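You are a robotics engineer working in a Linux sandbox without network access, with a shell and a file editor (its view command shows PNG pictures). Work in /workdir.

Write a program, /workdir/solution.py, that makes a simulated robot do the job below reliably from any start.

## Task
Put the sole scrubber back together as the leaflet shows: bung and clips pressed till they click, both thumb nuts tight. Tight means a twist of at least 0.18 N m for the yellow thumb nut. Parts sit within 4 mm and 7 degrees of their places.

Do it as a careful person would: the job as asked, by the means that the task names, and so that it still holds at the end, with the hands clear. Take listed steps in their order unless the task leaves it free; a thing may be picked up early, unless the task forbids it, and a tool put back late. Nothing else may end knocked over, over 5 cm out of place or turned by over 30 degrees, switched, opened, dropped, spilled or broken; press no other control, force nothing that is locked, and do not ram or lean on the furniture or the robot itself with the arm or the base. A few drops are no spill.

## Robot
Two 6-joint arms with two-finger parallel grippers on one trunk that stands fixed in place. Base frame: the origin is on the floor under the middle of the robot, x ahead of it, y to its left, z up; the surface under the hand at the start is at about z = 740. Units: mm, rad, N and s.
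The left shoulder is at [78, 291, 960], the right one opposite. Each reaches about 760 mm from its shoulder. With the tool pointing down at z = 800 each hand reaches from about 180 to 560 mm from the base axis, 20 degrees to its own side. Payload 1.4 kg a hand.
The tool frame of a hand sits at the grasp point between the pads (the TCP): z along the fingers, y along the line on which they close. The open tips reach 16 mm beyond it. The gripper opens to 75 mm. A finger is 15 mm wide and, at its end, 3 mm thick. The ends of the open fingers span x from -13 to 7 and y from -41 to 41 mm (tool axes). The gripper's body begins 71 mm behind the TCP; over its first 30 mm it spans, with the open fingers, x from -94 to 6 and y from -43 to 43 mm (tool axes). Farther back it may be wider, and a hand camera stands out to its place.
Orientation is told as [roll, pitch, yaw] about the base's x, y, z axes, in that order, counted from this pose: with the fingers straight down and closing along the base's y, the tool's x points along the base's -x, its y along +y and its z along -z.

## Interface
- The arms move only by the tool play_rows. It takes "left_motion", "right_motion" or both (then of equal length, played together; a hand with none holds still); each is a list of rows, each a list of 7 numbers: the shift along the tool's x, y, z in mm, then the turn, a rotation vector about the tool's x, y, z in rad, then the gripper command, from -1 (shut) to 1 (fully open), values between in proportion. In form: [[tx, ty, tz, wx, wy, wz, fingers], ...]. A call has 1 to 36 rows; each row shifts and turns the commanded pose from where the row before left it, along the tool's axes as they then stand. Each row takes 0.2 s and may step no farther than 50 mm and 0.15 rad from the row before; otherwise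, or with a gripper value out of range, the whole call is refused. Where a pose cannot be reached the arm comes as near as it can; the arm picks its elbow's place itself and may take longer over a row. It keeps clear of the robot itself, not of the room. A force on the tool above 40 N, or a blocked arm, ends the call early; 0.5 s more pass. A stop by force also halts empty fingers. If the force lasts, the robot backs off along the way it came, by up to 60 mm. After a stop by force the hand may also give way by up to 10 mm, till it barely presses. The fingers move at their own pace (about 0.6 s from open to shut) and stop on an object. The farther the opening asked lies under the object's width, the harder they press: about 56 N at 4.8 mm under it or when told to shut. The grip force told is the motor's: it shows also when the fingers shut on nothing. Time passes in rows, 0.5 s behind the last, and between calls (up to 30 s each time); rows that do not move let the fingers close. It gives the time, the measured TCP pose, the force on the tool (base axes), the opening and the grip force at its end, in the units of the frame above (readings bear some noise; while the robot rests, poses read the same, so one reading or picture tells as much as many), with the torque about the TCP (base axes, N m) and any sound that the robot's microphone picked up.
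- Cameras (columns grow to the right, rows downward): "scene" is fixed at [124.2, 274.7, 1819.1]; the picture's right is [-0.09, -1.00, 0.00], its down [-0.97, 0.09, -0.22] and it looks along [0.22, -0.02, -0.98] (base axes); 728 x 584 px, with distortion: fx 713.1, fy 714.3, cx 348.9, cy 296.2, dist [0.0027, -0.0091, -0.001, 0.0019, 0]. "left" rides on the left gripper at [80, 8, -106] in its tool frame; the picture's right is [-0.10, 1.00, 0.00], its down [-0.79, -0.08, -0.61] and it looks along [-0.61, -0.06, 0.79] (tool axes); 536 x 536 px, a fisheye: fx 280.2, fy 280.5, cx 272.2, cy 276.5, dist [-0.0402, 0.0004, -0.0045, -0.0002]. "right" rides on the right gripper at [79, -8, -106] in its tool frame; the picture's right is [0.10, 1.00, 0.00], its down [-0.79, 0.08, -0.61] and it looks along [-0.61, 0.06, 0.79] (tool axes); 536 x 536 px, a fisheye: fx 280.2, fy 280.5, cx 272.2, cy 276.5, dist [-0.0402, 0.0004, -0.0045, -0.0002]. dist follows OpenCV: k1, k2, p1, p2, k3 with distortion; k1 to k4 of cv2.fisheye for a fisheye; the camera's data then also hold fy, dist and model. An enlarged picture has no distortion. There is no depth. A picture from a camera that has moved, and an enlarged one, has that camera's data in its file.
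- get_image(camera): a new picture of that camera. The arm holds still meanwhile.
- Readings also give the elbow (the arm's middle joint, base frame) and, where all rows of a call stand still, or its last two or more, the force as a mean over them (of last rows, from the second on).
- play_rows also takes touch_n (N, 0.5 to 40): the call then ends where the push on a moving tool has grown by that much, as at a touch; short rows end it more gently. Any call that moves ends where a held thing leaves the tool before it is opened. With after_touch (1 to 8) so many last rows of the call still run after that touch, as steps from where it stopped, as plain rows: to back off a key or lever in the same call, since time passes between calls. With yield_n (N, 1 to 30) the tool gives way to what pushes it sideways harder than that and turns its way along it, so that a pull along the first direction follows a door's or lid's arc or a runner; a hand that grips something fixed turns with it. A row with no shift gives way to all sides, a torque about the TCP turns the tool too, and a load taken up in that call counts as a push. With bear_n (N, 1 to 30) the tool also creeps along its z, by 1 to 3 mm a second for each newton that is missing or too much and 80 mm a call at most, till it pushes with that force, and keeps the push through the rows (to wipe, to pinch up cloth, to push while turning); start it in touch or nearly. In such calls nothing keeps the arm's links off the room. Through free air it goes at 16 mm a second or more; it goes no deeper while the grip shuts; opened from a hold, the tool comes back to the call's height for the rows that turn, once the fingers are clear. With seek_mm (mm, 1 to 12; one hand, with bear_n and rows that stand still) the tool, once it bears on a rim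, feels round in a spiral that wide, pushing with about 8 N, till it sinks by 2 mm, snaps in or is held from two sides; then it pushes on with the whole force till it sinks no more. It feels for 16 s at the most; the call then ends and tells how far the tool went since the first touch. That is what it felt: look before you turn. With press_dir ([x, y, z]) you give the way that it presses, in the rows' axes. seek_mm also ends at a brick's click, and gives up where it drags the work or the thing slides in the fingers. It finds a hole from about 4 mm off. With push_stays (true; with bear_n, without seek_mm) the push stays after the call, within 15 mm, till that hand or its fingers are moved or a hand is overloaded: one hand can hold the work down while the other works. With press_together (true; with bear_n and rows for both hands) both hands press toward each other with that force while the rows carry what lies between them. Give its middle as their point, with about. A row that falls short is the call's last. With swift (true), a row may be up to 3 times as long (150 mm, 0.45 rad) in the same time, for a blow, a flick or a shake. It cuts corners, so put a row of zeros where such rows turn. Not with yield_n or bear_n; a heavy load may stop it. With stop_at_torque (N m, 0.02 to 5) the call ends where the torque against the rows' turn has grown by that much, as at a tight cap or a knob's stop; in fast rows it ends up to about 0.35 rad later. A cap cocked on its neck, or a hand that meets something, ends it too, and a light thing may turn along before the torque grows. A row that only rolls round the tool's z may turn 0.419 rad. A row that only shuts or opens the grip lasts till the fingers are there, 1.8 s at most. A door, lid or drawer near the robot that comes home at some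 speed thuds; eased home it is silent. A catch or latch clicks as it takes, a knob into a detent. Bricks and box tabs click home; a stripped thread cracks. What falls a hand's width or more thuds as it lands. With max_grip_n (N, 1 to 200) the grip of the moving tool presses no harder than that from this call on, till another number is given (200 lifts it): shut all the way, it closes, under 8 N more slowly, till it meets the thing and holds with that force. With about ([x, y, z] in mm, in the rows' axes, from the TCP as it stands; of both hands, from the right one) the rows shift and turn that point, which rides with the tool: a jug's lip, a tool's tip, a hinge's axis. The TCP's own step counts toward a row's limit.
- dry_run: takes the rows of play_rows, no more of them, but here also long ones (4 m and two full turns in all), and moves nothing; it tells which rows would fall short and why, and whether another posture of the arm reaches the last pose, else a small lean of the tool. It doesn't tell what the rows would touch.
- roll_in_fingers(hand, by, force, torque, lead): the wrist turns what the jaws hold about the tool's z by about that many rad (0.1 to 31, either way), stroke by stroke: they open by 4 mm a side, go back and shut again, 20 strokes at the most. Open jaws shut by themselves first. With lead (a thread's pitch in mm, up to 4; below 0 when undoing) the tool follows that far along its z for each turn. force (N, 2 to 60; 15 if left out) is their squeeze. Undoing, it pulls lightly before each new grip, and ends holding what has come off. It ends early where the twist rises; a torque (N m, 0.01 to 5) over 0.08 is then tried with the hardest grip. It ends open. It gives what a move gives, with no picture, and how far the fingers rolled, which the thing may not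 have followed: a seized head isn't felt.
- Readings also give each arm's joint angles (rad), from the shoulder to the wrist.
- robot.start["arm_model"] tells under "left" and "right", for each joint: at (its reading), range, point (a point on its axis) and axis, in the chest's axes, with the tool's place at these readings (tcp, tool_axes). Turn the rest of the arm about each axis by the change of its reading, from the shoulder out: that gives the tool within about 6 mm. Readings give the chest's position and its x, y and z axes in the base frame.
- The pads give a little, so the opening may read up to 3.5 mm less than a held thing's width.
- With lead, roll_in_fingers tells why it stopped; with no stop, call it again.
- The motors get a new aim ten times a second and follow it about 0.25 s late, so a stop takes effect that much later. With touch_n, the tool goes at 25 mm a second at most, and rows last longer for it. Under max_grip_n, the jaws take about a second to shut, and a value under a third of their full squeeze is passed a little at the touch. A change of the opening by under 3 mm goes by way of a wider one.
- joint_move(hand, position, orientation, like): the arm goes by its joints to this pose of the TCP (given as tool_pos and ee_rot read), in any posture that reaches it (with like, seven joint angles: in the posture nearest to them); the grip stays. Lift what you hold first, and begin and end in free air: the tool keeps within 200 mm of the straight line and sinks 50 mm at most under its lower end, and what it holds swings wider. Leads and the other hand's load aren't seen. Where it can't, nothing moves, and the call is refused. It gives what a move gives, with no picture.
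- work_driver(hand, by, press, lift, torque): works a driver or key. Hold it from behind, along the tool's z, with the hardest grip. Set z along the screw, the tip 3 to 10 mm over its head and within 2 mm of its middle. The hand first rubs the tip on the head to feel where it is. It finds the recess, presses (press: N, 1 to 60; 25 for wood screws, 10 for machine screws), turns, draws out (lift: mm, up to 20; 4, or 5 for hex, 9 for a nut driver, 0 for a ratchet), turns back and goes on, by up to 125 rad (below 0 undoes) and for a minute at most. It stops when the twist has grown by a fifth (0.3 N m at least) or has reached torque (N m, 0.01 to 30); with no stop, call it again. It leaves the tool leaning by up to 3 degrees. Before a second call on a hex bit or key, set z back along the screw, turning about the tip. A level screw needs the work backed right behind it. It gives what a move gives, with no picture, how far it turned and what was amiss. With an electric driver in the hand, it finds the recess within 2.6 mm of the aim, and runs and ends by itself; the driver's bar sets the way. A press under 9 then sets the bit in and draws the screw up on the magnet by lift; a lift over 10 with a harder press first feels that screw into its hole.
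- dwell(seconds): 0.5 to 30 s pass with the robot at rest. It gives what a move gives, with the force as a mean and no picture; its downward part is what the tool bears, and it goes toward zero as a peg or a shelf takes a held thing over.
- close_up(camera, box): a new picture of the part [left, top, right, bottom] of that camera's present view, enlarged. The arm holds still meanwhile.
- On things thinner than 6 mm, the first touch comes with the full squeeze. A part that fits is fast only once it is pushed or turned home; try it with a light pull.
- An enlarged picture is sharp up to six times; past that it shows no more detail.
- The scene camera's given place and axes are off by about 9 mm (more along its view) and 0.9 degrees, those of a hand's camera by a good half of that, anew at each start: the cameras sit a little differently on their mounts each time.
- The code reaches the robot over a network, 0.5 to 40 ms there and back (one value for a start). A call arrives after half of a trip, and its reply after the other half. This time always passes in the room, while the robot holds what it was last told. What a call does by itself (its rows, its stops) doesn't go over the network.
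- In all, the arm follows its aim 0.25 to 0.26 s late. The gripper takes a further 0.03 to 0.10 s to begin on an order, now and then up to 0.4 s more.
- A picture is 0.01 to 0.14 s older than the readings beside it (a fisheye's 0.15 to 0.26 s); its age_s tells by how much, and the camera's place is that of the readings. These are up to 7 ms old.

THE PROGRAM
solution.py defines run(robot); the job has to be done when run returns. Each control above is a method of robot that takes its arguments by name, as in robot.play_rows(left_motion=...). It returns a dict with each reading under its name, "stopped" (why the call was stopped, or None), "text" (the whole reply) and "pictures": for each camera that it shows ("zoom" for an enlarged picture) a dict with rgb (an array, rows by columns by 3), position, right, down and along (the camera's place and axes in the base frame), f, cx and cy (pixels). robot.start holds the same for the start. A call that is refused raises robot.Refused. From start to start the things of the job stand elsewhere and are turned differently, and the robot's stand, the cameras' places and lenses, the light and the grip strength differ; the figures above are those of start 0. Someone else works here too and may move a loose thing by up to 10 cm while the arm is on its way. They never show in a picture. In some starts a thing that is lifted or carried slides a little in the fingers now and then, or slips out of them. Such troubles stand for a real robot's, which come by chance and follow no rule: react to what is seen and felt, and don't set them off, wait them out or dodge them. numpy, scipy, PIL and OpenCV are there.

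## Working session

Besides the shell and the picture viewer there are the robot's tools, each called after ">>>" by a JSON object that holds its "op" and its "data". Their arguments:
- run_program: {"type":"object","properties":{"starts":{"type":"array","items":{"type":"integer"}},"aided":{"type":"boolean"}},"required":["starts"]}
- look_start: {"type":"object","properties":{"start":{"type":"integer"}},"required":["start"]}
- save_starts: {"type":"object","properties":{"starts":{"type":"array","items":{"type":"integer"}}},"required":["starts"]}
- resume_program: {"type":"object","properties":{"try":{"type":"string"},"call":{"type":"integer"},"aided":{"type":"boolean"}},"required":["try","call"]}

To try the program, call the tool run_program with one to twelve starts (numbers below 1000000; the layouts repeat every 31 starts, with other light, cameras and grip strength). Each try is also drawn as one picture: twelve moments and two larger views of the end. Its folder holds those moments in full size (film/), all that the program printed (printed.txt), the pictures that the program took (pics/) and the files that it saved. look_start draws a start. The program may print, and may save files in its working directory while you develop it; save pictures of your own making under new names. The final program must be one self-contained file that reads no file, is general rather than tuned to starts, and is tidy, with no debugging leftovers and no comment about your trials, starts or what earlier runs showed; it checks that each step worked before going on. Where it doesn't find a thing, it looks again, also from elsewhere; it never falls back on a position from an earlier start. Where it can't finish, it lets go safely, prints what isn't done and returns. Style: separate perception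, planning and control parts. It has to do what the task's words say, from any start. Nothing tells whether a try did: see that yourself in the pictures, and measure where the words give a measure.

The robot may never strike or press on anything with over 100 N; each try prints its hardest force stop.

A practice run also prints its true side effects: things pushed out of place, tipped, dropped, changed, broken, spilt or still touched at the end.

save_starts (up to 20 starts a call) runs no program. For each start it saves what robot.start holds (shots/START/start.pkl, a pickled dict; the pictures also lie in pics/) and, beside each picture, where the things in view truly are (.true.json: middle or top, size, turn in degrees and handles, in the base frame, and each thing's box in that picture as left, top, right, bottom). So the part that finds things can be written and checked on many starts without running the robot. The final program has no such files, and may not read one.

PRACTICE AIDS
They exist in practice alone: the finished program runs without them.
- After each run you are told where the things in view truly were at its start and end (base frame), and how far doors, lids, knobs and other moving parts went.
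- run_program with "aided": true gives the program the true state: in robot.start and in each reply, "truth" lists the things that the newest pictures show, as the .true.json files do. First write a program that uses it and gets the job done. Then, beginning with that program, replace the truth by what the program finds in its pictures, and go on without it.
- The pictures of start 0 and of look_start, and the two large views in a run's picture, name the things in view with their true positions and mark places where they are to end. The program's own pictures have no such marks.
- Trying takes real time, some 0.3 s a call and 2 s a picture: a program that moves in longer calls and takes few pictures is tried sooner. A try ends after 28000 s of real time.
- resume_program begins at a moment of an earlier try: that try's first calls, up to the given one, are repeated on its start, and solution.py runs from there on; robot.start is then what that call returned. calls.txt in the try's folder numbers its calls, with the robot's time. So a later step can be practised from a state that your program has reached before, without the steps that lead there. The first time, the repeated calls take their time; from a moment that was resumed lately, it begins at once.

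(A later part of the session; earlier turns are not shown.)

```bash
cd /workdir && cat src/p_plan.py
```

```text
# =============================================================================
# Planning
# =============================================================================

TILTS = np.radians(np.arange(-45, 76, 7.5))
STEEP_TILTS = np.radians([-45, -37.5, -30, -22.5, 45, 52.5, 60])
LANDING_LEANS = np.radians([0, 7, 14])
TIP_CORNERS = np.array([(7, 0, 16), (-6, 0, 16), (-20, 0, 0)], float)
GAPS = ((10.0, 0.0), (6.0, 0.3), (3.5, 0.9))
RELEASE_GAP = 3.5
LEAST_SLACK, SAFE_SLACK, LEAST_ROOM = 1.5, 5.0, 0.2
STOPOVER_HEIGHT = 30.0
ELBOW_ROOM = 130.0
SHOVE_REACH, SHOVE_GAP = 240.0, 4.0
SHOVERS = np.array([(0, 0), (18, 0), (45, -1), (45, 1), (75, -1), (75, 1)])
AWKWARD, RISKY, DETOUR, HEMMED_IN, DEAD_END, IMPOSSIBLE = 2.5, 3.5, 4.0, 6.0, 15.0, 20.0
STROKE_STEP, STROKE_STEPS, STROKE_OPENING = math.radians(7.5), 16, 41.0
CLEAR_SIGHT = unit(vec(-0.3, 0, 1))


@functools.lru_cache(maxsize=None)
def gripper_skin(hand, opening):
    """Points all over the gripper, and the room in mm that each should keep."""
    fingers = [solid.skin(5 if solid.middle[2] > -13 else 9) for solid in finger_solids(opening)]
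    rest = [solid.skin(15) for solid in palm_solids(opening) + LEFT_CAMERA + [ROLL_MOTOR]]
    points = np.vstack(fingers + rest) * (1, 1 if hand == "left" else -1, 1)
    return points, np.clip(2.5 + 0.1 * (16 - points[:, 2]), 2.5, 12), len(rest[-1])


def hold_pose(hold, tilt):
    """The tool's pose in a part's frame when it holds the part with a tilt."""
    tool = tool_pose(np.zeros(3), hold.yaw, tilt)
    tool = tool.shifted(-tool(PAD))
    return tool.shifted(UP * (hold.tips - tool(TIP_CORNERS)[:, 2].min() if tool.R[2, 2] < 0 else np.mean(hold.height)))


def backed_off(tool):
    return tool.shifted(-45 * tool.R[:, 2])


@dataclass
class Held:
    """A part in a hand, with its pose in the tool's frame."""
    kind: Kind
    hand: str
    width: float
    grip: Pose

    def tool_for(self, pose, height=0.0):
        return pose.shifted(UP * height) @ self.grip.inv()

    def leaning(self, pose, angle):
        """A pose on the table, tipped about the line on which the fingers close so that the hand is less steep."""
        axes = self.tool_for(pose).R
        tipped = turn(axes[:, 1] * math.copysign(angle, -axes[2, 0])) @ pose.R
        return self.kind.resting(tipped, *pose(self.kind.middle)[:2], TABLE)


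@dataclass
class Grasp:
    """A hand, a hold and a tilt for a kind of part."""
    kind: Kind
    hand: str
    hold: Hold
    tilt: float

    @property
    def cost(self):
        return self.hold.cost + 0.8 * abs(self.tilt - 0.25)

    def held(self, lift=np.zeros(3)):
        """The part as this grasp holds it, with the tool shifted along the part's axes."""
        return Held(self.kind, self.hand, self.hold.width, hold_pose(self.hold, self.tilt).shifted(lift).inv())

    def taking(self, pose):
        """The part as this grasp would take it from a pose, with the tips kept off the ground; None if that can't be."""
        tool = self.held().tool_for(pose)
        if tool.R[2, 2] > -0.45 or abs(tool.R[2, 1]) > (0.6 if self.kind is ROLLER else 0.3):
            return None
        return self.held(pose.R[2] * max(pose(self.kind.corners)[:, 2].min() + 3 - tool(TIP_CORNERS)[:, 2].min(), 0))


def grasps_of(kind, quarters=0, steep=STEEP_TILTS):
    """The grasps for a standing part, or those that can turn it back by a quarter if it has tumbled by some."""
    tilts = steep - np.sign(steep) * quarters * math.pi / 2 if quarters else TILTS
    ways = itertools.product(HANDS, [hold for hold in kind.holds if hold.tips is not None], tilts)
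    return sorted((Grasp(kind, *way) for way in ways), key=lambda grasp: grasp.cost)


@dataclass
class Move:
    """How a hand goes to a thing: its pose and opening there, and the shifts that it comes by and goes by."""
    hand: str
    tool: Pose
    opening: float
    way_in: list
    way_out: list
    cost: float

    @property
    def start(self):
        return self.tool.shifted(self.way_in[-1])

    def along(self, way):
        return [self.tool.shifted(shift) for shift in way]


@dataclass
class Pick(Move):
    """A move that takes a thing. One that is `askew` has a hold instead of a grasp, and the fingers turn the thing into line."""
    grasp: object
    held: Held

    @property
    def askew(self):
        return isinstance(self.grasp, Hold)


@dataclass
class Shove(Move):
    """A move that pushes a thing along the table by a shift."""
    shift: np.ndarray


def bite(points):
    """How deep points in the tool's frame lie within the outline of the pads."""
    x, z = points[..., 0], points[..., 2]
    return np.min([16 - z, z + 19, 7 - x, 0.745 * (x + 6) - 0.667 * (z - 16)], axis=0)


def in_batches(function):
    """Lets a function work through a long stack of settings, its last argument, a few at a time."""
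    @functools.wraps(function)
    def batched(*args):
        batches = np.array_split(args[-1], math.ceil(len(args[-1]) / 1000))
        return [np.concatenate(results) for results in zip(*(function(*args[:-1], batch) for batch in batches))]
    return batched


@in_batches
def skewed_grips(kind, hold, settings):
    """Tool poses in a part's frame, as stacks of turns and places, and what each costs for being skew or shallow.

    A setting tells which of the part's alike turns is meant, the swivel, incline and tilt of the tool, and the place
    of its pad's middle: across the hold's face, along the closing line, and in height.
    """
    frames = np.array(kind.alike)[settings[:, 0].astype(int)] @ turn_z(hold.yaw)
    turns = Rotation.from_euler("ZXY", settings[:, 1:4]).as_matrix() @ TOOL_DOWN
    places = settings[:, 4:7] - turns @ PAD
    face = grid(np.linspace(*hold.across, 9), [-hold.width / 2, hold.width / 2], np.linspace(*hold.height, 9))
    depth = bite((face - places[:, None]) @ turns).reshape(-1, 9, 2, 9).max(axis=(1, 3)).min(axis=1)
    skew = np.linalg.norm(settings[:, 1:3] * kind.telling[[2, 0]] * (1, 1.6), axis=1)
    cost = hold.cost + 2.5 * skew ** 2 + np.clip(1.6 - depth / 4.5, 0, 1) + 0.03 * np.abs(settings[:, 5])
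    return frames @ turns, np.einsum("nij,nj->ni", frames, places), np.where(depth > 3, cost, np.inf)


@functools.lru_cache(maxsize=None)
def finger_ends(opening):
    """Points along the edges of the fingers' ends, in rows from the tips on."""
    rows = np.array([[(x, side * (opening / 2 + y), z) for side in (-1, 1) for x in (7, (7 + back) / 2, back) for y in faces]
                     for z, back, *faces in FINGER[:3]])
    return np.vstack([np.linspace(rows[0], rows[1], 6), np.linspace(rows[1], rows[2], 4)[1:]]).reshape(-1, 3)


@in_batches
def shoving(thing, settings):
    """Turns and places of the tool just behind a thing, the ways that it pushes, how high on the thing the fingers
    then bear, and how far they can be trusted to push it before it slips off them.

    A setting tells the tool's yaw, incline and tilt, which of the SHOVERS is meant (opening and finger), its offset
    across the way, its height, and the way's bearing.
    """
    R = Rotation.from_euler("ZXY", settings[:, :3]).as_matrix() @ TOOL_DOWN
    ways = Rotation.from_rotvec(settings[:, 6:7] * UP).as_matrix()[:, :, 0]
    skin = thing.pose(thing.kind.skin) - thing.middle
    level, frames = skin[:, 2].min(), np.stack([ways, np.cross(UP, ways), np.broadcast_to(UP, ways.shape)], axis=2)
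    radius = np.max(-ways @ skin[skin[:, 2] > level + 3].T, axis=1)[:, None, None]
    shover, turns = settings[:, 3].astype(int), np.swapaxes(R, 1, 2) @ frames
    ends = np.float32([finger_ends(opening) for opening in SHOVERS[:, 0]])[shover] @ np.float32(turns)
    tips = np.column_stack([np.zeros(len(ways)), SHOVERS[shover].prod(axis=1) / 2, np.full(len(ways), 14)])
    across = np.einsum("ni,ni->n", tips, turns[..., 1]) + settings[:, 4]
    rise = settings[:, 5] - ends[..., 2].min(axis=1)
    inside = radius ** 2 - (ends[:, None, :, 1] - across[:, None, None] - vec([0], [-5], [5])) ** 2
    bears = (inside > 0) & (ends[:, None, :, 2] + rise[:, None, None] < np.ptp(skin[:, 2]) - 1)
    fronts = np.where(bears, ends[:, None, :, 0] + np.sqrt(np.abs(inside)), -1e3)
    height, fronts = ends[np.arange(len(ends)), fronts[:, 0].argmax(axis=1), 2] + rise, fronts.max(axis=2)
    hollow = np.where(fronts[:, 0] > -1e3, fronts[:, 1:].min(axis=1) - fronts[:, 0], -1e3)
    places = np.einsum("nij,nj->ni", frames, np.column_stack([-fronts[:, 0] - SHOVE_GAP, -across, level + rise]))
    return R, thing.middle + places, ways, height, 60 * np.exp(0.8 * np.minimum(hollow, 2))


def evolved(rate, bounds, broods=1):
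    """The possible settings that were bred for low cost, each with its cost. A bound is lowest, highest and scatter."""
    (low, high, scatter), random = np.transpose(bounds), np.random.default_rng(0)
    kept = random.uniform(low, high, (broods, 40000, len(low)))
    kept, costs = np.vstack(kept), np.concatenate([rate(settings) for settings in kept])
    for share in (1.5, 1, 1, 1, 0.7, 0.7, 0.5, 0.5, 0.3, 0):
        best = np.argsort(costs)[:40]
        kept, costs = kept[best], costs[best]
        if costs[0] > IMPOSSIBLE + 8 + 12 * share or not share:
            break
        settings = np.repeat(kept[:15], 30, axis=0)
        settings = np.clip(settings + share * random.normal(0, scatter, settings.shape), low, high)
        kept, costs = np.vstack([kept, settings]), np.append(costs, rate(settings))
    return [(setting, cost) for setting, cost in zip(kept, costs) if cost < IMPOSSIBLE]


class Planner:
    """Chooses grips and paths that the arms reach and that keep clear of all that is known."""

    def __init__(self, calibration, world, without=None, besides=()):
        self.calibration, self.world = calibration, world
        placed = [*world.obstacles(without), (TRUNK, calibration.stand()), *besides]
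        self.solids = [solid.placed(pose) for solids, pose in placed for solid in solids]

    def around(self, thing):
        """A planner that also keeps clear of the thing that is to be moved."""
        return Planner(self.calibration, self.world, thing, [(thing.kind.body, thing.pose)])

    def distance(self, points, enough, table=TABLE - 2):
        """Each point's distance from the table and the obstacles, as far as it is below `enough`."""
        flat = points.reshape(-1, 3).astype(np.float32)
        columns = np.ascontiguousarray(flat.T)
        distance = np.minimum(columns[2] - table, enough)
        for solid in self.solids:
            low, high = solid.corners.min(axis=0) - enough, solid.corners.max(axis=0) + enough
            near = np.nonzero((columns[2] < high[2]) & (columns[0] > low[0]) & (columns[0] < high[0])
                              & (columns[1] > low[1]) & (columns[1] < high[1]))[0]
            distance[near] = np.minimum(distance[near], solid.depth(flat[near]))
        return distance.reshape(points.shape[:-1])

    def clearance(self, hand, tools, joints, opening, load=None, least=0.0):
        """The share of the wanted room that the gripper and its load keep at each tool pose, 1 being all of it."""
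        skin, wanted, motor = gripper_skin(hand, round(opening))
        points = np.repeat(skin[None], len(tools), axis=0)
        unroll = Rotation.from_rotvec(joints[:, 5:] * UP * self.calibration.arms[hand].roll_sense).as_matrix()
        points[:, -motor:] = (points[:, -motor:] - ROLL_AXIS) @ unroll + ROLL_AXIS
        if load is not None:
            points = np.concatenate([points, np.repeat(load[None], len(tools), axis=0)], axis=1)
            wanted = np.concatenate([wanted, np.full(len(load), 2.0)])
        points = points @ np.array([tool.R.T for tool in tools]) + np.array([tool.p for tool in tools])[:, None]
        wanted = np.maximum(wanted, least)
        return np.minimum((self.distance(points, wanted.max()) / wanted).min(axis=1), 1)

    def costs(self, hand, chains, opening, graded=False):
        """What it costs to pass through each chain of tool poses, for want of reach and room.

        A chain that is impossible costs inf or, if `graded`, IMPOSSIBLE and the more the farther it is off.
        """
        joints, slack = self.calibration.solve(hand, [tool for chain in chains for tool in chain])
        joints, slack = joints.reshape(len(chains), -1, 6), slack.reshape(len(chains), -1).min(axis=1)
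        across, down = np.array([chain[0].R[2, 1:] for chain in chains]).T
        room = np.where((slack > (-40 if graded else LEAST_SLACK)) & (down < -0.3), 1.0, -9.0)
        for stage in range(joints.shape[1]):
            alive = np.nonzero(room > (-3 if graded else LEAST_ROOM))[0]
            for batch in (alive[first:first + 64] for first in range(0, len(alive), 64)):
                tools = [chains[index][stage] for index in batch]
                room[batch] = np.minimum(room[batch], self.clearance(hand, tools, joints[batch, stage], opening))
        costs = 3 * (1 - room) + np.maximum(1 - slack / 30, 0) + 2 * np.maximum(1 - slack / 7, 0)
        costs += 0.05 * np.abs(joints[:, 0, 5]) + 0.1 * np.abs(joints[:, 0, 4] - math.pi / 2) + 0.6 * np.abs(across)
        for tried in self.world.in_vain:
            gaps = np.array([(np.linalg.norm(chain[0].p - tried.p) / 50, np.linalg.norm(chain[0].R - tried.R) / 0.3) for chain in chains])
            costs += np.exp(-np.sum(gaps ** 2, axis=1))
        return costs + np.where((room > LEAST_ROOM) & (slack > LEAST_SLACK), 0, IMPOSSIBLE if graded else np.inf)

    def best_pick(self, thing, grasp, near=None):
        """The cheapest way to take a thing with a grasp, or None."""
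        top, parts = thing.pose(thing.kind.corners)[:, 2].max(), [thing.pose @ Pose(R) for R in thing.kind.alike]
        ways = [(held, held.tool_for(part)) for part, held in zip(parts, map(grasp.taking, parts)) if held]
        best = None
        for gap, gap_cost in GAPS if ways else ():
            opening = min(grasp.hold.width + 2 * gap, WIDE_OPEN)
            picks = []
            for held, tool in ways:
                rise = max(top - tool(TIP_CORNERS)[:, 2].min() + 10, 32)
                cost = gap_cost + grasp.cost + (3 * near.gap(tool)[1] if near else 0)
                for slant, extra in ((UP, 0), (tool.R[:, 2] / tool.R[2, 2], 0.3)):
                    way = [UP * 12, UP * 12 + slant * rise]
                    picks.append(Pick(grasp.hand, tool, opening, way, way, cost + extra, grasp, held))
            chains = [pick.along([0, pick.way_in[1] / 2, pick.way_in[1]]) for pick in picks]
            for pick, cost in zip(picks, self.costs(grasp.hand, chains, opening)):
                pick.cost += cost
            for pick in sorted(picks, key=lambda pick: pick.cost):
                if pick.cost >= (best.cost if best else np.inf):
                    break
                if self.lifts_freely(thing, pick):
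                    best = pick
            if best and best.cost < grasp.cost + 0.5:
                break
        return best

    def lifts_freely(self, thing, pick):
        """Whether the palm spares the thing, and the thing comes out without brushing anything."""
< truncated lines 296-437 >
...level, self.costs(held.hand, chains, held.width + 2 * RELEASE_GAP), np.inf)

    def best_place(self, held, seat, near=None):
        """The cheapest turn of a seat for a held part, and its cost."""
        turned = [seat @ Pose(R) for R in held.kind.alike]
        costs = self.lowering_costs(held, turned, hover_height(held.kind, seat))
        costs += [0.5 * near.gap(held.tool_for(pose))[1] if near else 0 for pose in turned]
        return turned[costs.argmin()], costs.min()

    def choose(self, thing, seats):
        """The cheapest way on for a thing: its cost, a Move, and for a Pick one of the seats or else a stopover."""
        picks, best = [], (np.inf, None, None)
        for grasp in grasps_of(thing.kind, thing.kind.tumbled(thing.pose)):
            pick = self.best_pick(thing, grasp) if grasp.cost < best[0] else None
            picks += [pick] if pick else []
            for seat in seats if pick and pick.cost < best[0] else ():
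                best = min(best, (pick.cost + self.best_place(pick.held, seat)[1], pick, seat), key=cost_of)
        picks = best_few(picks, lambda pick: (pick.cost, pick.grasp))
        if not picks or picks[0].cost > AWKWARD:
            holds = {hold.width: hold for hold in thing.kind.holds[::-1]}.values()
            picks += filter(None, (self.pick_askew(thing, hand, hold) for hand in HANDS for hold in holds))
            picks.sort(key=lambda pick: pick.cost)
        if picks and best[0] > picks[0].cost + 2:
            cost, index, pose = self.best_stopover([(pick.cost, pick.held) for pick in picks], seats)
            best = min(best, (cost + 1, picks[index], pose), key=cost_of)
        shove = self.best_shove(thing) if not picks or picks[0].cost > RISKY else None
        return (shove.cost + 2, shove, None) if shove and shove.cost + 2 < best[0] else best

    def clearing(self, thing, seats, cost):
        """A neighbour whose going would make a thing much cheaper to take, with its Pick and its new place; or None."""
        room = [drum(ELBOW_ROOM, (TABLE, TABLE + 8))], upright(*thing.middle[:2], 0)
        for other in self.world.parts():
            if other is thing or np.linalg.norm(other.middle - thing.middle) > ELBOW_ROOM:
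                continue
            if Planner(self.calibration, self.world.rid_of(other), thing).choose(thing, seats)[0] >= cost - 1:
                continue
            planner, kind = Planner(self.calibration, self.world, other), other.kind
            picks = filter(None, (planner.best_pick(other, grasp) for grasp in grasps_of(kind, kind.tumbled(other.pose))))
            picks = best_few(picks, lambda pick: (pick.cost, pick.grasp))
            if picks:
                planner = Planner(self.calibration, self.world, other, [room])
                _, index, pose = planner.best_stopover([(pick.cost, pick.held) for pick in picks], self.world.free_seats(kind))
                if pose:
                    return other, picks[index], pose
        return None

    def landing_costs(self, held, poses):
        """What it costs, for each of the LANDING_LEANS, to set a held part down so that it falls into each of some poses."""
        return np.array([6 * lean + self.lowering_costs(held, [held.leaning(pose, lean) for pose in poses], STOPOVER_HEIGHT)
                         for lean in LANDING_LEANS])

    def best_landing(self, held, pose):
        """The pose in which to let a part go so that it comes to rest in another, or None."""
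        costs = self.landing_costs(held, [pose])
        return held.leaning(pose, LANDING_LEANS[costs.argmin()]) if costs.min() < np.inf else None

    def onward_grips(self, kind, seats):
        """For each of a part's rests, the ways to take it from there toward one of some seats, each with its cost."""
        options = [(grasp.cost + min(self.best_place(grasp.held(), seat)[1] for seat in seats), grasp) for grasp in grasps_of(kind)]
        grips = [[(cost, grasp.held()) for cost, grasp in best_few(options, lambda pair: pair) if cost < np.inf]]
        for rest in map(Pose, kind.rests[1:]):
            grasps = grasps_of(kind, kind.tumbled(rest), STEEP_TILTS[[2, 5]])
            cost = min(map(cost_of, grips[0]), default=DEAD_END) + DETOUR * kind.tumbled(rest)
            grips.append([(cost, held) for grasp in grasps for flip in TWO_WAYS if (held := grasp.taking(rest @ Pose(flip)))])
        return grips

    def best_stopover(self, ways, seats):
        """Where on the table a part is best set down, to be gripped anew for one of some seats.

        It can be held in several `ways`, each with its cost. Gives the cost, the way's index and the part's pose.
        """
        kind, least = ways[0][1].kind, ways[0][0]
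        best = np.inf, 0, None
        for rest, onward in zip(kind.rests, self.onward_grips(kind, seats)):
            good_enough = least + min(map(cost_of, onward), default=DEAD_END) + 0.8 + 1.5 * kind.tumbled(Pose(rest))
            for x, y, _ in self.free_spots(kind, [held.hand for _, held in ways[:1] + onward[:1]]):
                poses = [kind.resting(yaw @ rest @ flip, x, y, TABLE) for flip in TWO_WAYS for yaw in ROUND]
                down = np.array([cost + self.landing_costs(held, poses).min(axis=0) for cost, held in ways])
                down += self.crowding(kind, poses)
                if down.min() >= best[0]:
                    continue
                up = np.full(len(poses), DEAD_END + least + poses[0].lean)
                for cost, held in onward:
                    up = np.minimum(up, cost + self.lowering_costs(held, poses, STOPOVER_HEIGHT + 15))
                up = up.min() if kind.alike is ROUND and abs(rest[2, 2]) > 0.5 else np.minimum(up, np.roll(up, len(ROUND)))
                way, index = np.unravel_index((down + up).argmin(), down.shape)
                best = min(best, ((down + up).min(), way, poses[index]), key=cost_of)
                if best[0] < good_enough:
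                    return best
            if best[0] < DEAD_END + least:
                break
        return best

    def crowding(self, kind, poses):
        """What it costs that a part in each of some poses comes near to other things or to the table's edge."""
        skins = np.array([pose(kind.skin[::3]) for pose in poses])
        room = self.distance(skins, 20, -np.inf).min(axis=1)
        return np.where((room > 6) & on_table(skins).all(axis=1), 1 - room / 20, np.inf)

    def free_spots(self, kind, hands):
        """Places on the table with room for a part, those in easy reach of some hands first."""
        spots = grid(*(np.arange(*span, 30) for span in TABLE_TOP), [TABLE + 4])
        room = max(np.median(kind.shape.high - kind.shape.low) / 2 + 10, 42)
        spots = spots[on_table(spots, room - 5) & (self.distance(spots, room, -np.inf) >= room)]
        feet = [self.calibration.stand()(self.calibration.arms[hand].foot) for hand in hands]
        awkward = sum((np.linalg.norm((spots - foot)[:, :2], axis=1) - 400) ** 2 for foot in feet)
        return spots[np.argsort(awkward)[:40]]

    def best_stroke(self, seat):
        """The cheapest long clockwise stroke round a seated nut: its cost, the hand, and the tool's poses."""
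        best = np.inf, None, None
        for grasp in grasps_of(NUT):
            if grasp.cost > best[0]:
                break
            tools = [grasp.held().tool_for(seat @ Pose(turn_z(-angle))) for angle in np.arange(0, 6.28, STROKE_STEP)]
            along = self.costs(grasp.hand, [[tool, tool.shifted(UP * 4)] for tool in tools], STROKE_OPENING)
            worst = self.costs(grasp.hand, [[backed_off(tool)] for tool in tools], STROKE_OPENING)
            for count in range(1, STROKE_STEPS + 2):
                worst = np.maximum(worst, np.roll(along, 1 - count))
                first = worst.argmin()
                cost = grasp.cost + worst[first] + 2.5 * (STROKE_STEPS + 1) / count
                best = min(best, (cost, grasp.hand, (2 * tools)[first:first + count]), key=cost_of) if count > 4 else best
        return best

    def free_ones(self, hand, tools, room):
        """Yields those of some tool poses that the arm reaches and that keep so much room."""
        joints, slack = self.calibration.solve(hand, tools)
        for tool, angles in itertools.compress(zip(tools, joints), slack > 2 * SAFE_SLACK):
            if self.clearance(hand, [tool], angles[None], WIDE_OPEN, least=room)[0] >= 1:
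                yield tool

    def share_in_sight(self, eye, points):
        """The share of some points that no obstacle hides from an eye."""
        spokes = points - eye
        return np.mean(cast(self.solids, eye, unit(spokes))[0] > np.linalg.norm(spokes, axis=1) - 2)

    def lookout(self, hand, target, sights=(), earlier=()):
        """The cost and the tool pose for a camera to look down on a target and see some points, unlike some earlier eyes."""
        toward = target - self.calibration.stand()(self.calibration.arms[hand].foot)
        bearing = turn_z(math.atan2(toward[1], toward[0]))
        slants = grid((-0.9, -0.65, -0.45, -0.3, -0.15, 0, 0.2), (-0.6, -0.3, 0, 0.3, 0.6), [1])
        eyes = (target + vec(240, 280, 330, 400, 500)[:, None, None] * unit(slants) @ bearing.T).reshape(-1, 3)
        distances, sight_lines = np.linalg.norm(target - eyes, axis=1), unit(target - eyes)
        eye_costs = np.abs(distances - 280) / 250 + np.abs(np.arccos(-sight_lines[:, 2]) - 0.15)
        eye_costs += sum(np.maximum(1 - np.linalg.norm(eyes - other, axis=1) / 100, 0) for other in earlier)
        eye_costs += [5 * (1 - self.share_in_sight(eye, sights)) if len(sights) else 0 for eye in eyes]
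        angles = grid((0, -0.3, -0.6, -0.9), both_ways(2, 0.4), np.arange(-0.6, 0.5, 0.2))
        turns = bearing @ Rotation.from_euler("YZY", angles).as_matrix() @ TOOL_DOWN
        seen = sight_lines @ turns
        costs = eye_costs + 1.5 * np.arccos(np.minimum(seen @ CLEAR_SIGHT, 1)) + np.abs(angles) @ vec([0.4], [0.2], [0])
        places = eyes - (turns @ self.calibration.mounts[hand].p)[:, None]
        costs[(seen[..., 0] < -0.38 * seen[..., 2]) | (seen @ self.calibration.mounts[hand].R[:, 2] < 0.68)] = np.inf
        costs[places[..., 2] < STUD_TOP + 45] = np.inf
        order = np.argsort(costs, axis=None)[:np.isfinite(costs).sum()]
        options = {Pose(turns[i], places[i, j]): costs[i, j] for i, j in zip(*np.unravel_index(order, costs.shape))}
        tool = next(self.free_ones(hand, list(options), 45), None)
        return options.get(tool, np.inf), tool

    def chance_of_finding(self, places, last_seen):
        """How likely a missing thing is at each of some places: most where it was last seen or nothing was ever seen."""
        feet = [self.calibration.stand()(arm.foot) for arm in self.calibration.arms.values()]
        remote = np.min([np.linalg.norm((places - foot)[..., :2], axis=-1) for foot in feet], axis=0)
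        chance = (1 + 5.0 * self.world.unseen) * np.clip((780 - remote) / 100, 0, 1) * np.exp(-(places[..., 0] / 400) ** 2)
        if last_seen is not None:
            chance += 20 * np.exp(-np.sum((places - last_seen)[..., :2] ** 2, axis=-1) / 110 ** 2)
        return chance * (self.distance(places + 5 * UP, 9, -np.inf) > 8) * (places[..., 1] < 200)

    def parkings(self, hand):
        """Yields tool poses that leave the table to the other arm, the best first."""
        foot = self.calibration.arms[hand].foot
        spots = grid(np.arange(0.3, 2.2, 0.2), (190, 235, 300), (950, 1015, 1090))
        spots = spots[np.argsort(np.abs(spots - (1.1, 235, 1015)) @ (1, 0.004, 0.004))] * (np.sign(foot[1]), 1, 1)
        tools = [self.calibration.stand() @ tool_pose((*(foot + turn_z(bearing)[:, 0] * radius)[:2], height), bearing)
                 for bearing, radius, height in spots]
        for room in (70, 35, 15):
            yield from itertools.islice(self.free_ones(hand, tools, room), 0, 12, 4)

    def route(self, hand, start, goal, opening, load=None):
        """Joint angles to pass through from one set to another, or None if no way is clear."""
        def room_at(joints):
            clear = self.clearance(hand, [self.calibration.tool(hand, angles) for angles in joints], joints, opening, load, 14)
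            return np.minimum(clear, self.calibration.arms[hand].room(joints) / SAFE_SLACK)

        at_ends = room_at(np.array([start, goal])) - 0.05
        first, last = (self.raised(hand, self.calibration.tool(hand, joints)) for joints in (start, goal))
        ways = [[start, *way, goal] for way in ([], *zip(first + last), *itertools.product(first, last))]
        rooms, best, best_room = {}, None, min(at_ends[0], 0)
        for way in sorted(ways, key=lambda way: sum(map(joint_gap, way, way[1:]))):
            room = 1.0
            for a, b in zip(way, way[1:]):
                key = a.tobytes(), b.tobytes()
                if key not in rooms and room > best_room:
                    rooms[key] = room_at(np.linspace(a, b, math.ceil(joint_gap(a, b) / 18) + 2)).min()
                room = min(room, rooms.get(key, -np.inf))
            if room > best_room:
                best, best_room = way[1:], room
            if room >= at_ends.min():
                break
        note("route", hand, best and len(best), round(best_room, 2), at_ends)  #DEV
        return best

    def raised(self, hand, tool):
        """Joint angles that hold the tool high over the table, some of them nearer to the arm's foot."""
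        inward = unit((self.calibration.stand()(self.calibration.arms[hand].foot) - tool.p) * (1, 1, 0))
        found = []
        for height in (z for z in (30, 75, 120, 165, 215) if z > min(tool.p[2] - 20, 150)):
            pulls = [tool.shifted(UP * (height - tool.p[2]) + inward * pull) for pull in (0, 25, 50, 90, 140, 200, -50, -100)]
            joints, slack = self.calibration.solve(hand, pulls)
            found += list(joints[slack > SAFE_SLACK][:5:2])
        return found


def cost_of(option):
    return option[0]


def best_few(options, cost_and_grasp):
    """The cheapest option for each hand, hold and rough tilt, the cheapest first."""
    kept = {}
    for option in sorted(options, key=lambda option: cost_and_grasp(option)[0]):
        grasp = cost_and_grasp(option)[1]
        kept.setdefault((grasp.hand, grasp.hold, grasp.tilt // 0.39), option)
    return list(kept.values())[:6]


def next_tap(kind, landings):
    """The likeliest offset of an opening from its expected place, after a part has missed it at some offsets."""
    offsets = level_shifts(6, 0.25)
    chance = 1 / (1 + np.sum(offsets ** 2, axis=1) / 6) ** 2
    for landing in landings:
        chance *= 1 - 0.92 * np.exp(-0.7 * np.sum(((offsets - landing)[:, :2] / kind.play) ** 2, axis=1) ** 2)
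    return offsets[chance.argmax()]


def hover_height(kind, seat):
    """How far above its seat a part waits before it goes in."""
    return max(kind.entry, -seat.p[2] + 5) + 16
```

```bash
cd /workdir && sed -n 294,440p src/p_plan.py
```

```text
    def lifts_freely(self, thing, pick):
        """Whether the palm spares the thing, and the thing comes out without brushing anything."""
        skin = thing.pose(thing.kind.skin)
        in_tool = pick.tool.inv()(skin)
        if min(solid.depth(in_tool).min() for solid in palm_solids(round(pick.opening))) < 6:
            return False
        distance = self.distance(np.stack([skin + shift for shift in np.linspace(*pick.way_out, 3)]), 4.0)
        return distance[1:].min() >= min(distance[0].min() - 0.5, 3.0)

    def pick_askew(self, thing, hand, hold, near=None):
        """The cheapest way to get any grip on a thing by a hold, or None."""
        kind, top = thing.kind, thing.pose(thing.kind.corners)[:, 2].max()
        around = self.around(thing)
        openings = sorted({min(hold.width + 2 * gap, WIDE_OPEN) for gap in (3.5, 6, 10, 18)})

        def pick_of(tool, setting):
            slant = tool.R @ (math.sin(setting[8]), 0, -math.cos(setting[8]))
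            length = np.clip((top + 10 - tool(TIP_CORNERS)[:, 2].min()) / max(slant[2], 0.1), 40, 60)
            return Pick(hand, tool, openings[int(setting[7])], [slant * 12, slant * length], [], 0.0, hold, None)

        def rate(settings):
            R, p, costs = skewed_grips(kind, hold, settings)
            R, p = thing.pose.R @ R, thing.pose(p)
            costs += 4 / (np.take(openings, settings[:, 7].astype(int)) - hold.width - 2 * np.abs(settings[:, 5])).clip(1, 20)
            costs += 3 * np.linalg.norm(R - near.R, axis=(1, 2)) if near else 0
            costs[(R[:, 2, 2] > -0.3) | (np.abs(R[:, 2, 1]) > (0.95 if kind is ROLLER else 0.5))] = np.inf
            return self.thinned_costs(around, hand, R, p, costs, lambda index: pick_of(Pose(R[index], p[index]), settings[index]))

        bounds = [(0, len(kind.alike) - 0.01, 0), (-0.6, 0.6, 0.07), (-0.5, 0.5, 0.07), (-math.pi, math.pi, 0.07),
                  (hold.across[0] - 8, hold.across[1] + 8, 2), (-6, 6, 1.5), (hold.height[0] - 4, hold.height[1] + 8, 2),
                  (0, len(openings) - 0.01, 0.4), (-0.9, 0.9, 0.15)]
        for setting, cost in evolved(rate, bounds):
            (R,), (p,), _ = skewed_grips(kind, hold, setting[None])
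            pick = pick_of(thing.pose @ Pose(R, p), setting)
            (R,), (p,), _ = skewed_grips(kind, hold, setting[None, :7] * (0, 0, 0, 1, 1, 0, 1))
            upward = Pose(min(kind.alike, key=lambda alike: round(alike[:, 2] @ R[:, 2], 2)))
            pick.held, pick.cost = Held(kind, hand, hold.width, Pose(R, p).inv() @ upward), cost
            if self.with_way_out(thing, pick):
                return pick
        return None

    def thinned_costs(self, around, hand, R, p, costs, move_of):
        """Adds the graded costs of the moves to many tool poses; the less promising ones are dropped early, at inf.

        The ways in are judged by the planner `around`, which also knows the thing that they lead to.
        """
        alive = np.nonzero(np.isfinite(costs))[0]
        if len(alive):
            slack = self.calibration.solve(hand, list(map(Pose, R[alive], p[alive])))[1]
            alive = alive[np.argsort(np.maximum(4 - slack, 0), kind="stable")[:min((slack > -25).sum(), 2000)]]
        moves, worst = {index: move_of(index) for index in alive}, np.zeros(len(costs))
        stages = ((around, lambda move: [0], 2000), (around, lambda move: np.linspace(*move.way_in, 3), 200),
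                  (self, lambda move: move.way_out or [0], 150))
        for planner, way_of, count in stages:
            alive = alive[np.argsort((costs + worst)[alive])[:count]]
            for opening in {moves[index].opening for index in alive}:
                group = [index for index in alive if moves[index].opening == opening]
                chains = [moves[index].along(way_of(moves[index])) for index in group]
                worst[group] = np.maximum(worst[group], planner.costs(hand, chains, opening, True))
        return np.where(np.isin(np.arange(len(costs)), alive), costs + worst, np.inf)

    def with_way_out(self, thing, pick):
        """A pick with the straightest way up that frees the thing, or None."""
        inward = unit((self.calibration.stand()(self.calibration.arms[pick.hand].foot) - pick.tool.p) * (1, 1, 0))
        for slant in (UP, UP + 0.15 * inward, UP + 0.4 * inward, pick.way_in[0] / pick.way_in[0][2]):
            pick.way_out = [slant * 12, slant * 45]
            chain = pick.along(np.linspace(*pick.way_out, 3))
            if self.costs(pick.hand, [chain], pick.held.width)[0] < np.inf and self.lifts_freely(thing, pick):
                return pick
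        return None

    def move_again(self, thing, move, shift):
        """A move like an earlier one for a thing that turned out to lie a little shifted, or None."""
        if isinstance(move, Shove):
            return dataclasses.replace(move, tool=move.tool.shifted(shift)) if np.linalg.norm(shift) < 5 else None
        if move.askew:
            return self.pick_askew(thing, move.hand, move.grasp, move.tool)
        return self.best_pick(thing, move.grasp, move.tool)

    def release_opening(self, held, tool):
        """How wide the fingers should open to leave a part: as wide as there is room for."""
        chain = [tool, tool.shifted(UP * 15), tool.shifted(UP * 30)]
        openings = [(min(held.width + 2 * gap, WIDE_OPEN), cost) for gap, cost in GAPS]
        return min((cost + self.costs(held.hand, [chain], opening, True)[0], opening) for opening, cost in openings)[1]

    def awkwardness(self, kind, pose):
        """What the best plain grip on an upright part would cost."""
        costs = []
        for grasp in (grasp for grasp in grasps_of(kind) if grasp.tilt in TILTS[::2]):
            tools = [grasp.held().tool_for(pose @ Pose(R)) for R in kind.alike[::2 if kind.alike is ROUND else 1]]
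            chains = [[tool, tool.shifted(45 * UP)] for tool in tools]
            costs.append(grasp.cost + self.costs(grasp.hand, chains, grasp.hold.width + 12).min())
        return min(costs)

    def slides_freely(self, thing, shifts):
        """Whether a thing can slide by each of some shifts without meeting anything or falling."""
        skin, ends = thing.pose(thing.kind.skin[::3]), thing.middle + shifts
        room = np.array([self.distance(skin + share * shifts[:, None], 8, -np.inf).min(axis=1) for share in np.linspace(0, 1, 17)])
        level = self.world.level_at(ends) > self.world.level_at(thing.middle) - 10
        return (room.min(axis=0) >= min(room[0, 0] - 0.5, 5)) & on_table(ends, thing.kind.shape.size / 2 + 10) & level

    def shove_outlook(self, thing, shifts):
        """How far from an easy grip a thing would be after each of some shifts; inf where it is blocked or no nearer."""
        kind, goals = thing.kind, level_shifts(SHOVE_REACH, 30)
        pose = kind.resting(turn_z(thing.pose.yaw), *thing.middle[:2], self.world.level_at(thing.middle))
        goals = goals[self.slides_freely(thing, goals)]
        costs = np.array([self.awkwardness(kind, pose.shifted(goal)) for goal in goals])
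        outlook = np.min(costs + np.linalg.norm(shifts[:, None] - goals, axis=2) / 50, axis=1, initial=np.inf)
        gains = (outlook < outlook[len(shifts) // 2] - 0.25) & self.slides_freely(thing, shifts)
        return np.where(gains, outlook + np.linalg.norm(shifts, axis=1) / 120, np.inf)

    def best_shove(self, thing):
        """The cheapest way to push a thing to where it is easier to take, or None."""
        ends = KDTree(level_shifts(160, 8))
        outlook, around = self.shove_outlook(thing, ends.data), self.around(thing)

        def shoves_of(settings):
            """A setting holds what `shoving` takes, then the shove's length and the slant of the way in."""
            R, p, ways, height, trusted = shoving(thing, settings)
            shifts = ways * np.minimum(settings[:, 7], trusted)[:, None]
            costs = outlook[ends.query(shifts)[1]] + height / 15 + 20 / np.maximum(trusted, 1)

            def shove_of(hand, index):
                slant, shift = vec(*settings[index, 8:], 1), shifts[index]
                way_out = [*np.linspace(0, shift + SHOVE_GAP * ways[index], 6)[1:], shift, shift + slant * 15, shift + slant * 35]
                opening = SHOVERS[int(settings[index, 3]), 0]
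                return Shove(hand, Pose(R[index], p[index]), opening, [slant * 12, slant * 35], way_out, 0.0, shift)
            return R, p, np.where((trusted > 18) & (R[:, 2, 2] < -0.3), costs, np.inf), shove_of

        def rate(hand, settings):
            R, p, costs, shove_of = shoves_of(settings)
            return self.thinned_costs(around, hand, R, p, costs, functools.partial(shove_of, hand))

        bounds = [(-math.pi, math.pi, 0.1), (-1.1, 1.1, 0.07), (-1.2, 1.2, 0.07), (0, len(SHOVERS) - 0.01, 0.3), (-7, 7, 1),
                  (4, 13, 1), (-math.pi, math.pi, 0.1), (20, 160, 20), *[(-0.6, 0.6, 0.15)] * 2]
        found = [dataclasses.replace(shoves_of(setting[None])[3](hand, 0), cost=cost) for hand in HANDS
                 for setting, cost in evolved(functools.partial(rate, hand), bounds, 4)[:1]]
        return min(found, key=lambda shove: shove.cost, default=None)

    def lowering_costs(self, held, poses, height):
        """What it costs to lower a held part from a height into each of some poses, and to let it go."""
        chains = [[held.tool_for(pose, z) for z in np.linspace(0, height, 2 + int(height / 35))] for pose in poses]
        level = [abs(chain[0].R[2, 1]) < 0.6 for chain in chains]
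        return np.where(level, self.costs(held.hand, chains, held.width + 2 * RELEASE_GAP), np.inf)

    def best_place(self, held, seat, near=None):
        """The cheapest turn of a seat for a held part, and its cost."""
```

```bash
cd /workdir && cat src/t_handle.py src/z_main.py
```

```text
# =============================================================================
# Control: taking and setting parts
# =============================================================================

TAPS_PER_LOOK = 4
LIGHT_PUSH = 3.0
SHOVE_LAG = 8.0
CLIP_INSET, CLIP_OUTSET = 2.3, 2.5


def outward_of(kind, seat):
    """The way from a clip's seat to its end plate; no way for other parts."""
    return vec(np.sign(seat.p[0]) * (kind is CLIP), 0, 0)


class Handler(Station):
    """Takes parts from the table and sets them into their seats."""

    def study(self, arm, thing):
        """Looks closely at a loose thing; gives it as it lies now, or None if it is gone."""
        world, kind = self.world, thing.kind
        screens = world.screens() + world.bodies(thing)
        capture = self.look(arm)
        level = max(world.level_at(thing.middle), thing.pose(kind.corners)[:, 2].min() - 4)
        seen = identify([self.calibration.shot(capture).behind(screens)], kind, thing.middle, level, 14)
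        note("study", kind.name, round(seen.score, 2), seen.middle - thing.middle)  #DEV
        world.loose.remove(thing)
        if seen.score > 0.6:
            zoom = self.zoom(capture, seen.pose(kind.corners)).behind(screens)
            fit = fit_any_rest(zoom, thing, seen.pose, level)
            show_part("rest", zoom, kind, fit, seen.pose)  #DEV
            fit.pose.lean > 0.3 and (note("    lean", round(math.degrees(fit.pose.lean)), DEV.get("merits")), tell_truth(self, kind))  #DEV
            if fit.share > 0.27:
                world.loose.append(Thing(kind, levelled(zoom, kind, fit.pose, level), SURE))
                return world.loose[-1]
        world.doubted.append(thing)
        self.last_seen = thing.middle
        world.take_in([self.calibration.shot(capture).behind(world.screens())], kind)
        return None

    def approach(self, thing, move):
        """Looks at a thing and takes a hand up to it; gives the thing and the move as they are now, or None for either."""
        arm, skin = self.arms[move.hand], thing.pose(thing.kind.skin[::3])
        eye = move.start(self.calibration.mounts[arm.hand].p)
        hidden = self.planner(thing).share_in_sight(eye, skin) < 0.6 or self.world.credit(thing) < thing.score
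        if not (hidden and self.look_from_above(skin, thing=thing)):
            self.travel(arm, move.start, opening=move.opening)
        seen = self.study(self.busy, thing)
        if seen is None or np.linalg.norm(seen.middle - thing.middle) > 20:
            return seen, None
        planned, move = move, self.planner(seen).move_again(seen, move, seen.middle - thing.middle)
        if not move:
            return seen, None
        if hidden or move.start.gap(planned.start)[1] > 0.3:
            self.travel(arm, move.start, opening=move.opening)
            self.look(arm)
        near, far = move.along(move.way_in)
        arm.asked = move.opening
        arm.glide([far, near])
        arm.settle(near, PAD, 1.2, tries=2)
        arm.glide([move.tool], 5)
        arm.settle(move.tool, PAD, 1.2, tries=2)
        note("at part", move.tool.inv()(arm.tool.p), np.degrees(move.tool.gap(arm.tool)[1]).round(2))  #DEV
        if move.tool.gap(arm.tool)[0] > 4:
            self.back_out(move)
            return seen, None
        return seen, move

    def back_out(self, move):
        """Takes a hand back from a move that came to nothing."""
        arm = self.arms[move.hand]
        self.world.in_vain.append(move.tool)
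        arm.grip(move.opening)
        arm.relax()
        arm.glide(move.along(move.way_in))

    def shove(self, thing, move):
        """Pushes a thing along the table with the fingers' ends."""
        thing, move = self.approach(thing, move)
        if move:
            thing.pose = thing.pose.shifted(move.shift - SHOVE_LAG * unit(move.shift))
            self.arms[move.hand].glide(move.along(move.way_out), 6)
            note("shoved by", move.shift, "to", thing.middle)  #DEV

    def take(self, thing, pick):
        """Picks a thing up; gives it as Held, or None if it wasn't where it was expected or wasn't caught."""
        thing, pick = self.approach(thing, pick)
        if not pick:
            return None
        arm = self.arms[pick.hand]
        tool, pose = arm.tool, pick.tool @ pick.held.grip
        arm.grip(0)
        note("gripped", arm.opening, "of", pick.held.width, pick.tool.inv()(arm.tool.p), arm.reply[arm.hand + "_grasp_force"])  #DEV
        excess = arm.opening - pick.held.width
        if not -5 < excess < (5 if pick.askew else 2):
            self.back_out(pick)
            return None
        self.world.loose.remove(thing)
        if pick.askew and thing.kind is CLIP and excess > 0:
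            pose = min((thing.pose @ Pose(R) for R in thing.kind.alike), key=lambda lying: lying.gap(pose)[1]).toward(pose, 0.3)
        grip = tool.inv() @ pose
        grip = grip.shifted((0, -grip(thing.kind.middle)[1], 0))
        self.held = Held(thing.kind, pick.hand, pick.held.width + max(excess, 0), grip)
        arm.relax()
        arm.glide(pick.along(pick.way_out))
        return self.held

    def inspect(self, held):
        """Looks at the scrubber and at the held part, and tells how far that part lay from where it was thought to."""
        arm, kind = self.arms[held.hand], held.kind
        capture = self.look(arm, [(kind.body, arm.tool @ held.grip)])
        expected = arm.tool @ held.grip
        zoom = self.zoom(capture, expected(kind.corners)).behind(self.world.screens())
        fit = fit_held(zoom, kind, arm.tool, held.grip)
        show_part("held", zoom, kind, fit, expected, [(SCRUBBER_BODY + [drum(7.4, (-53, -52), centre=(0, WELL_Y))], Pose())])  #DEV
        if fit.share < 0.2:
            return 0.0
        held.grip = arm.tool.inv() @ fit.pose
        distance, angle = kind.gap(expected, fit.pose)
        return distance + 100 * angle

    def bring(self, held, seat):
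        """Carries a part over a seat and sees how it lies; gives the seat as it is best turned for that, or None."""
        arm, kind, hover = self.arms[held.hand], held.kind, None
        for _ in range(3):
            turned, cost = self.planner().best_place(held, seat, hover)
            if cost == np.inf:
                return None
            hover = held.tool_for(turned, hover_height(kind, seat))
            self.travel(arm, hover, held.grip(kind.skin))
            if self.inspect(held) < 12:
                return turned
        return None

    def offset(self, held, seat):
        return self.arms[held.hand].tool(held.grip.p) - seat.p

    def enter_upright(self, held, aim):
        """Lines a held part up just over its opening and lets it a little way in."""
        arm, kind = self.arms[held.hand], held.kind
        arm.glide([held.tool_for(aim, kind.entry + 7)], 8)
        arm.settle(held.tool_for(aim, kind.entry + 3.5), held.grip.p, 0.6, 3, max(kind.shape.size / 2, 50))
        state(self, arm, held, aim, "settled")  #DEV
        arm.feel_along([held.tool_for(aim, min(kind.entry - 8, kind.inside - 4))], 2.5)

    def enter_by_corner(self, held, aim):
        """Dips a corner of a close-fitting plate into its opening, slides it against both walls and levels it there."""
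        arm, mouth, half = self.arms[held.hand], aim.shifted(UP * held.kind.entry), held.kind.corners.max(axis=0) * (1, 1, 0)
        ways = []
        for side in grid((-1, 1), (-1, 1), [0]):
            leaning = mouth.turned(np.cross(UP, side * 4 / (half + UP)), mouth.p + side * half)
            poses = [leaning.shifted(side * along + UP * z) for along, z in ((-2.5, 9), (-2.5, 4), (-2.5, -4), (6, -4))]
            ways.append([held.tool_for(pose) for pose in (*poses, mouth.shifted(side * 6 - UP * 12))])
        over, near, *inward = ways[self.planner().costs(arm.hand, ways, held.width).argmin()]
        arm.glide([over], 8)
        arm.settle(near, held.grip.p, 0.7, 3, 100)
        state(self, arm, held, aim, "settled")  #DEV
        arm.feel_along(inward, 3)

    def press_home(self, held, seat):
        """Presses a part that is in its opening down, a clip along its end plate, and tells whether it went home."""
        arm, kind, outward = self.arms[held.hand], held.kind, outward_of(held.kind, seat)
        aim = seat.shifted(CLIP_OUTSET * outward)
        way = [held.tool_for(aim, self.offset(held, seat)[2])] if outward.any() else []
        with contextlib.suppress(Stopped):
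            for force in (LIGHT_PUSH, *kind.forces):
                arm.push([*way, held.tool_for(aim)], held.grip.p, 1.5 * outward - force * UP)
                state(self, arm, held, seat, f"pressed {force:.0f}")  #DEV
                way, height = [], self.offset(held, seat)[2]
                if (arm.latched() if kind.clicks else height < 3) or height > (3 if force > 20 else 25):
                    break
        return arm.latched() if kind.clicks else self.offset(held, seat)[2] < min(kind.inside, 12)

    def set_in(self, held, seat, landings):
        """Feels for a seat's opening and takes a part home; notes where it landed in vain, and tells whether it is home."""
        arm, kind = self.arms[held.hand], held.kind
        middle, drift = seat.shifted(-CLIP_INSET * outward_of(kind, seat)), np.zeros(3)
        arm.sounds.clear()
        for _ in range(TAPS_PER_LOOK):
            aim = middle.shifted(next_tap(kind, landings) - drift)
            (self.enter_by_corner if kind is SIEVE else self.enter_upright)(held, aim)
            state(self, arm, held, seat, "entered")  #DEV
            landing = self.offset(held, middle)
            if landing[2] < kind.inside and np.linalg.norm(landing[:2]) < 14 and self.press_home(held, seat):
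                return True
            if kind is not SIEVE:
                drift = (drift + np.clip(landing + middle.p - aim.p, -2, 2) * (1, 1, 0)) / 2
            landings.append(aim.p - middle.p if kind is SIEVE else landing)
            arm.relax()
            if kind.clicks and arm.latched():
                return True
            arm.feel_along([arm.tool.shifted(UP * (kind.entry + 8 - self.offset(held, seat)[2]))], 6)
            if landing[2] < kind.inside < kind.entry:
                break
        arm.glide([held.tool_for(seat, hover_height(kind, seat))])
        return False

    def let_go(self, held, rise):
        arm = self.arms[held.hand]
        arm.relax(arm.bend_for(held.grip.p, -LIGHT_PUSH * UP * held.kind.clicks))
        arm.grip(self.planner().release_opening(held, arm.tool))
        self.held = None
        arm.glide([arm.tool.shifted(UP * rise)])

    def set_down(self, held, rest=None):
        """Sets a held part down on the table, to rest in a given pose if the grip allows that or else in the best one."""
        arm, kind, pose = self.arms[held.hand], held.kind, None
        for _ in range(3):
            pose = rest and self.planner().best_landing(held, rest)
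            if pose is None:
                rest = self.planner().best_stopover([(0.0, held)], self.world.free_seats(kind))[2]
                pose = rest and self.planner().best_landing(held, rest)
            if pose is None:
                raise Unfinished(f"there is no room to set the {kind.name} down")
            self.travel(arm, held.tool_for(pose, STOPOVER_HEIGHT), held.grip(kind.skin))
            if self.inspect(held) < 12:
                break
        arm.glide([held.tool_for(pose, 10)])
        arm.settle(held.tool_for(pose, 6), held.grip.p, 1.5, tries=2)
        arm.feel_along([held.tool_for(pose, -5)], 2.5)
        state(self, arm, held, pose, "set down, lean %.0f for %.0f" % (math.degrees(pose.lean), math.degrees(rest.lean)))  #DEV
        self.world.loose.append(Thing(kind, rest, 0.9))
        self.let_go(held, STOPOVER_HEIGHT + 10)

    def view_seated(self, arm, kind, seat):
        """A fit of a part that should sit in a seat, from where the hand stands."""
        capture = self.look(arm, [(kind.body, seat)])
        others = [(solids, pose) for solids, pose in self.world.screens() if solids is not kind.body]
        zoom = self.zoom(capture, seat(kind.corners)).behind(others)
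        fit = fit_seated(zoom, kind, seat)
        show_part("done", zoom, kind, fit, seat)  #DEV
        tell_truth(self, kind)  #DEV
        return fit


# =============================================================================
# The job
# =============================================================================

ATTEMPTS = 36
LOOKS_PER_GRIP = 3


class Job(Fitter):
    """Puts the parts in, one after the other, and copes with what goes wrong."""

    def mount(self, kind):
        """Gets one more part of a kind into its seat, and a nut tight."""
        world, done = self.world, len(self.world.seated)
        world.in_vain.clear()
        for _ in range(ATTEMPTS):
            with self.guarded():
                if len(world.seated) == done:
                    self.advance(kind)
                if len(world.seated) > done and (kind is not NUT or self.tighten(world.seated[-1][1])):
                    return
        raise Unfinished(f"the {kind.name} would not go into its place")

    def advance(self, kind):
        """Takes a part, unless one is held, and brings it to its seat or to a stopover."""
        if not self.held:
            thing, move, self.goal = self.choose(kind)
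            (self.shove if isinstance(move, Shove) else self.take)(thing, move)
        if not self.held:
            return
        if self.goal in kind.seats:
            self.fit_in(self.held, self.goal)
        else:
            self.set_down(self.held, self.goal)

    def choose(self, kind):
        """The thing to take next, how and where to: first what lies on the scrubber, or what hems a part in."""
        world, seats = self.world, self.world.free_seats(kind)
        for thorough in (False, True):
            if thorough or world.lacks(kind):
                self.search_for(kind, thorough)
            options = []
            for thing in world.candidates(kind)[:len(seats)]:
                cost, move, goal = self.planner(thing).choose(thing, seats)
                pick = move  #DEV
                note("PLAN", kind.name, thing.middle, "cost %.1f" % cost, pick and (pick.hand, 'shove' if isinstance(pick, Shove) else 'askew' if pick.askew else round(math.degrees(pick.grasp.tilt)), pick.opening), goal and goal.p)  #DEV
                delay = 20 * (world.level_at(thing.middle) <= BOARD_TOP) + 40 * (world.credit(thing) < 0.7)
                options.append((cost + delay, cost, thing, move, goal))
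            for _, cost, thing, move, goal in sorted(options, key=cost_of):
                clearing = cost > HEMMED_IN and self.planner(thing).clearing(thing, seats, cost)
                clearing and note("CLEARING", clearing[0].kind.name, clearing[1].cost, clearing[2].p)  #DEV
                if clearing or move:
                    return clearing or (thing, move, goal)
        raise Unfinished(f"no {kind.name} was found where a hand can take it")

    def fit_in(self, held, seat):
        """Sets a held part into a seat and lets it go; failing that, gives the seat up as its goal."""
        landings = []
        for _ in range(LOOKS_PER_GRIP):
            grip, turned = held.grip, self.bring(held, seat)
            checkpoint("hover", self)  #DEV
            if turned is None:
                break
            if grip.gap(held.grip)[0] > 1.5:
                landings.clear()
            if self.set_in(held, turned, landings):
                self.world.seated.append((held.kind, seat))
                self.let_go(held, hover_height(held.kind, seat))
                self.confirm(self.arms[held.hand], held.kind, turned)
                return
        self.goal = None

    def confirm(self, arm, kind, seat):
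        """Looks whether the part that was set in last sits right, and counts it as loose again if it doesn't."""
        sprung = kind.clicks and not arm.latched()
        fit = self.view_seated(arm, kind, seat)
        if fit.share < 0.25 and self.look_from_above(seat(kind.middle)[None]):
            fit = self.view_seated(self.busy, kind, seat)
        distance, angle = kind.gap(seat, fit.pose)
        if sprung or fit.share > 0.45 and (distance > (3.6 if kind is ROLLER else 4) or angle > math.radians(7)):
            self.world.seated.pop()
            self.world.loose.append(Thing(kind, fit.pose, 0.9))
        elif fit.share < 0.2 and not kind.clicks:
            self.world.seated.pop()
            self.last_seen = seat.p

    def finish(self):
        """Sets down whatever is still held, and takes the hands clear."""
        for _ in range(3):
            with self.guarded():
                if self.held:
                    try:
                        self.set_down(self.held)
                    except Unfinished:
                        self.let_go(self.held, 0)
                for arm in self.arms.values():
                    self.park(arm)
                return


def run(robot):
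    job, remaining = Job(robot), [kind for kind in STEPS for _ in kind.seats]
    try:
        job.survey()
        while remaining:
            checkpoint("step", job, remaining)  #DEV
            job.mount(remaining[0])
            remaining.pop(0)
    except (Unfinished, Stopped, robot.Refused) as trouble:
        print(f"Stopped early: {trouble}. Not done: {', '.join(kind.name for kind in remaining)}.")
    job.finish()
```

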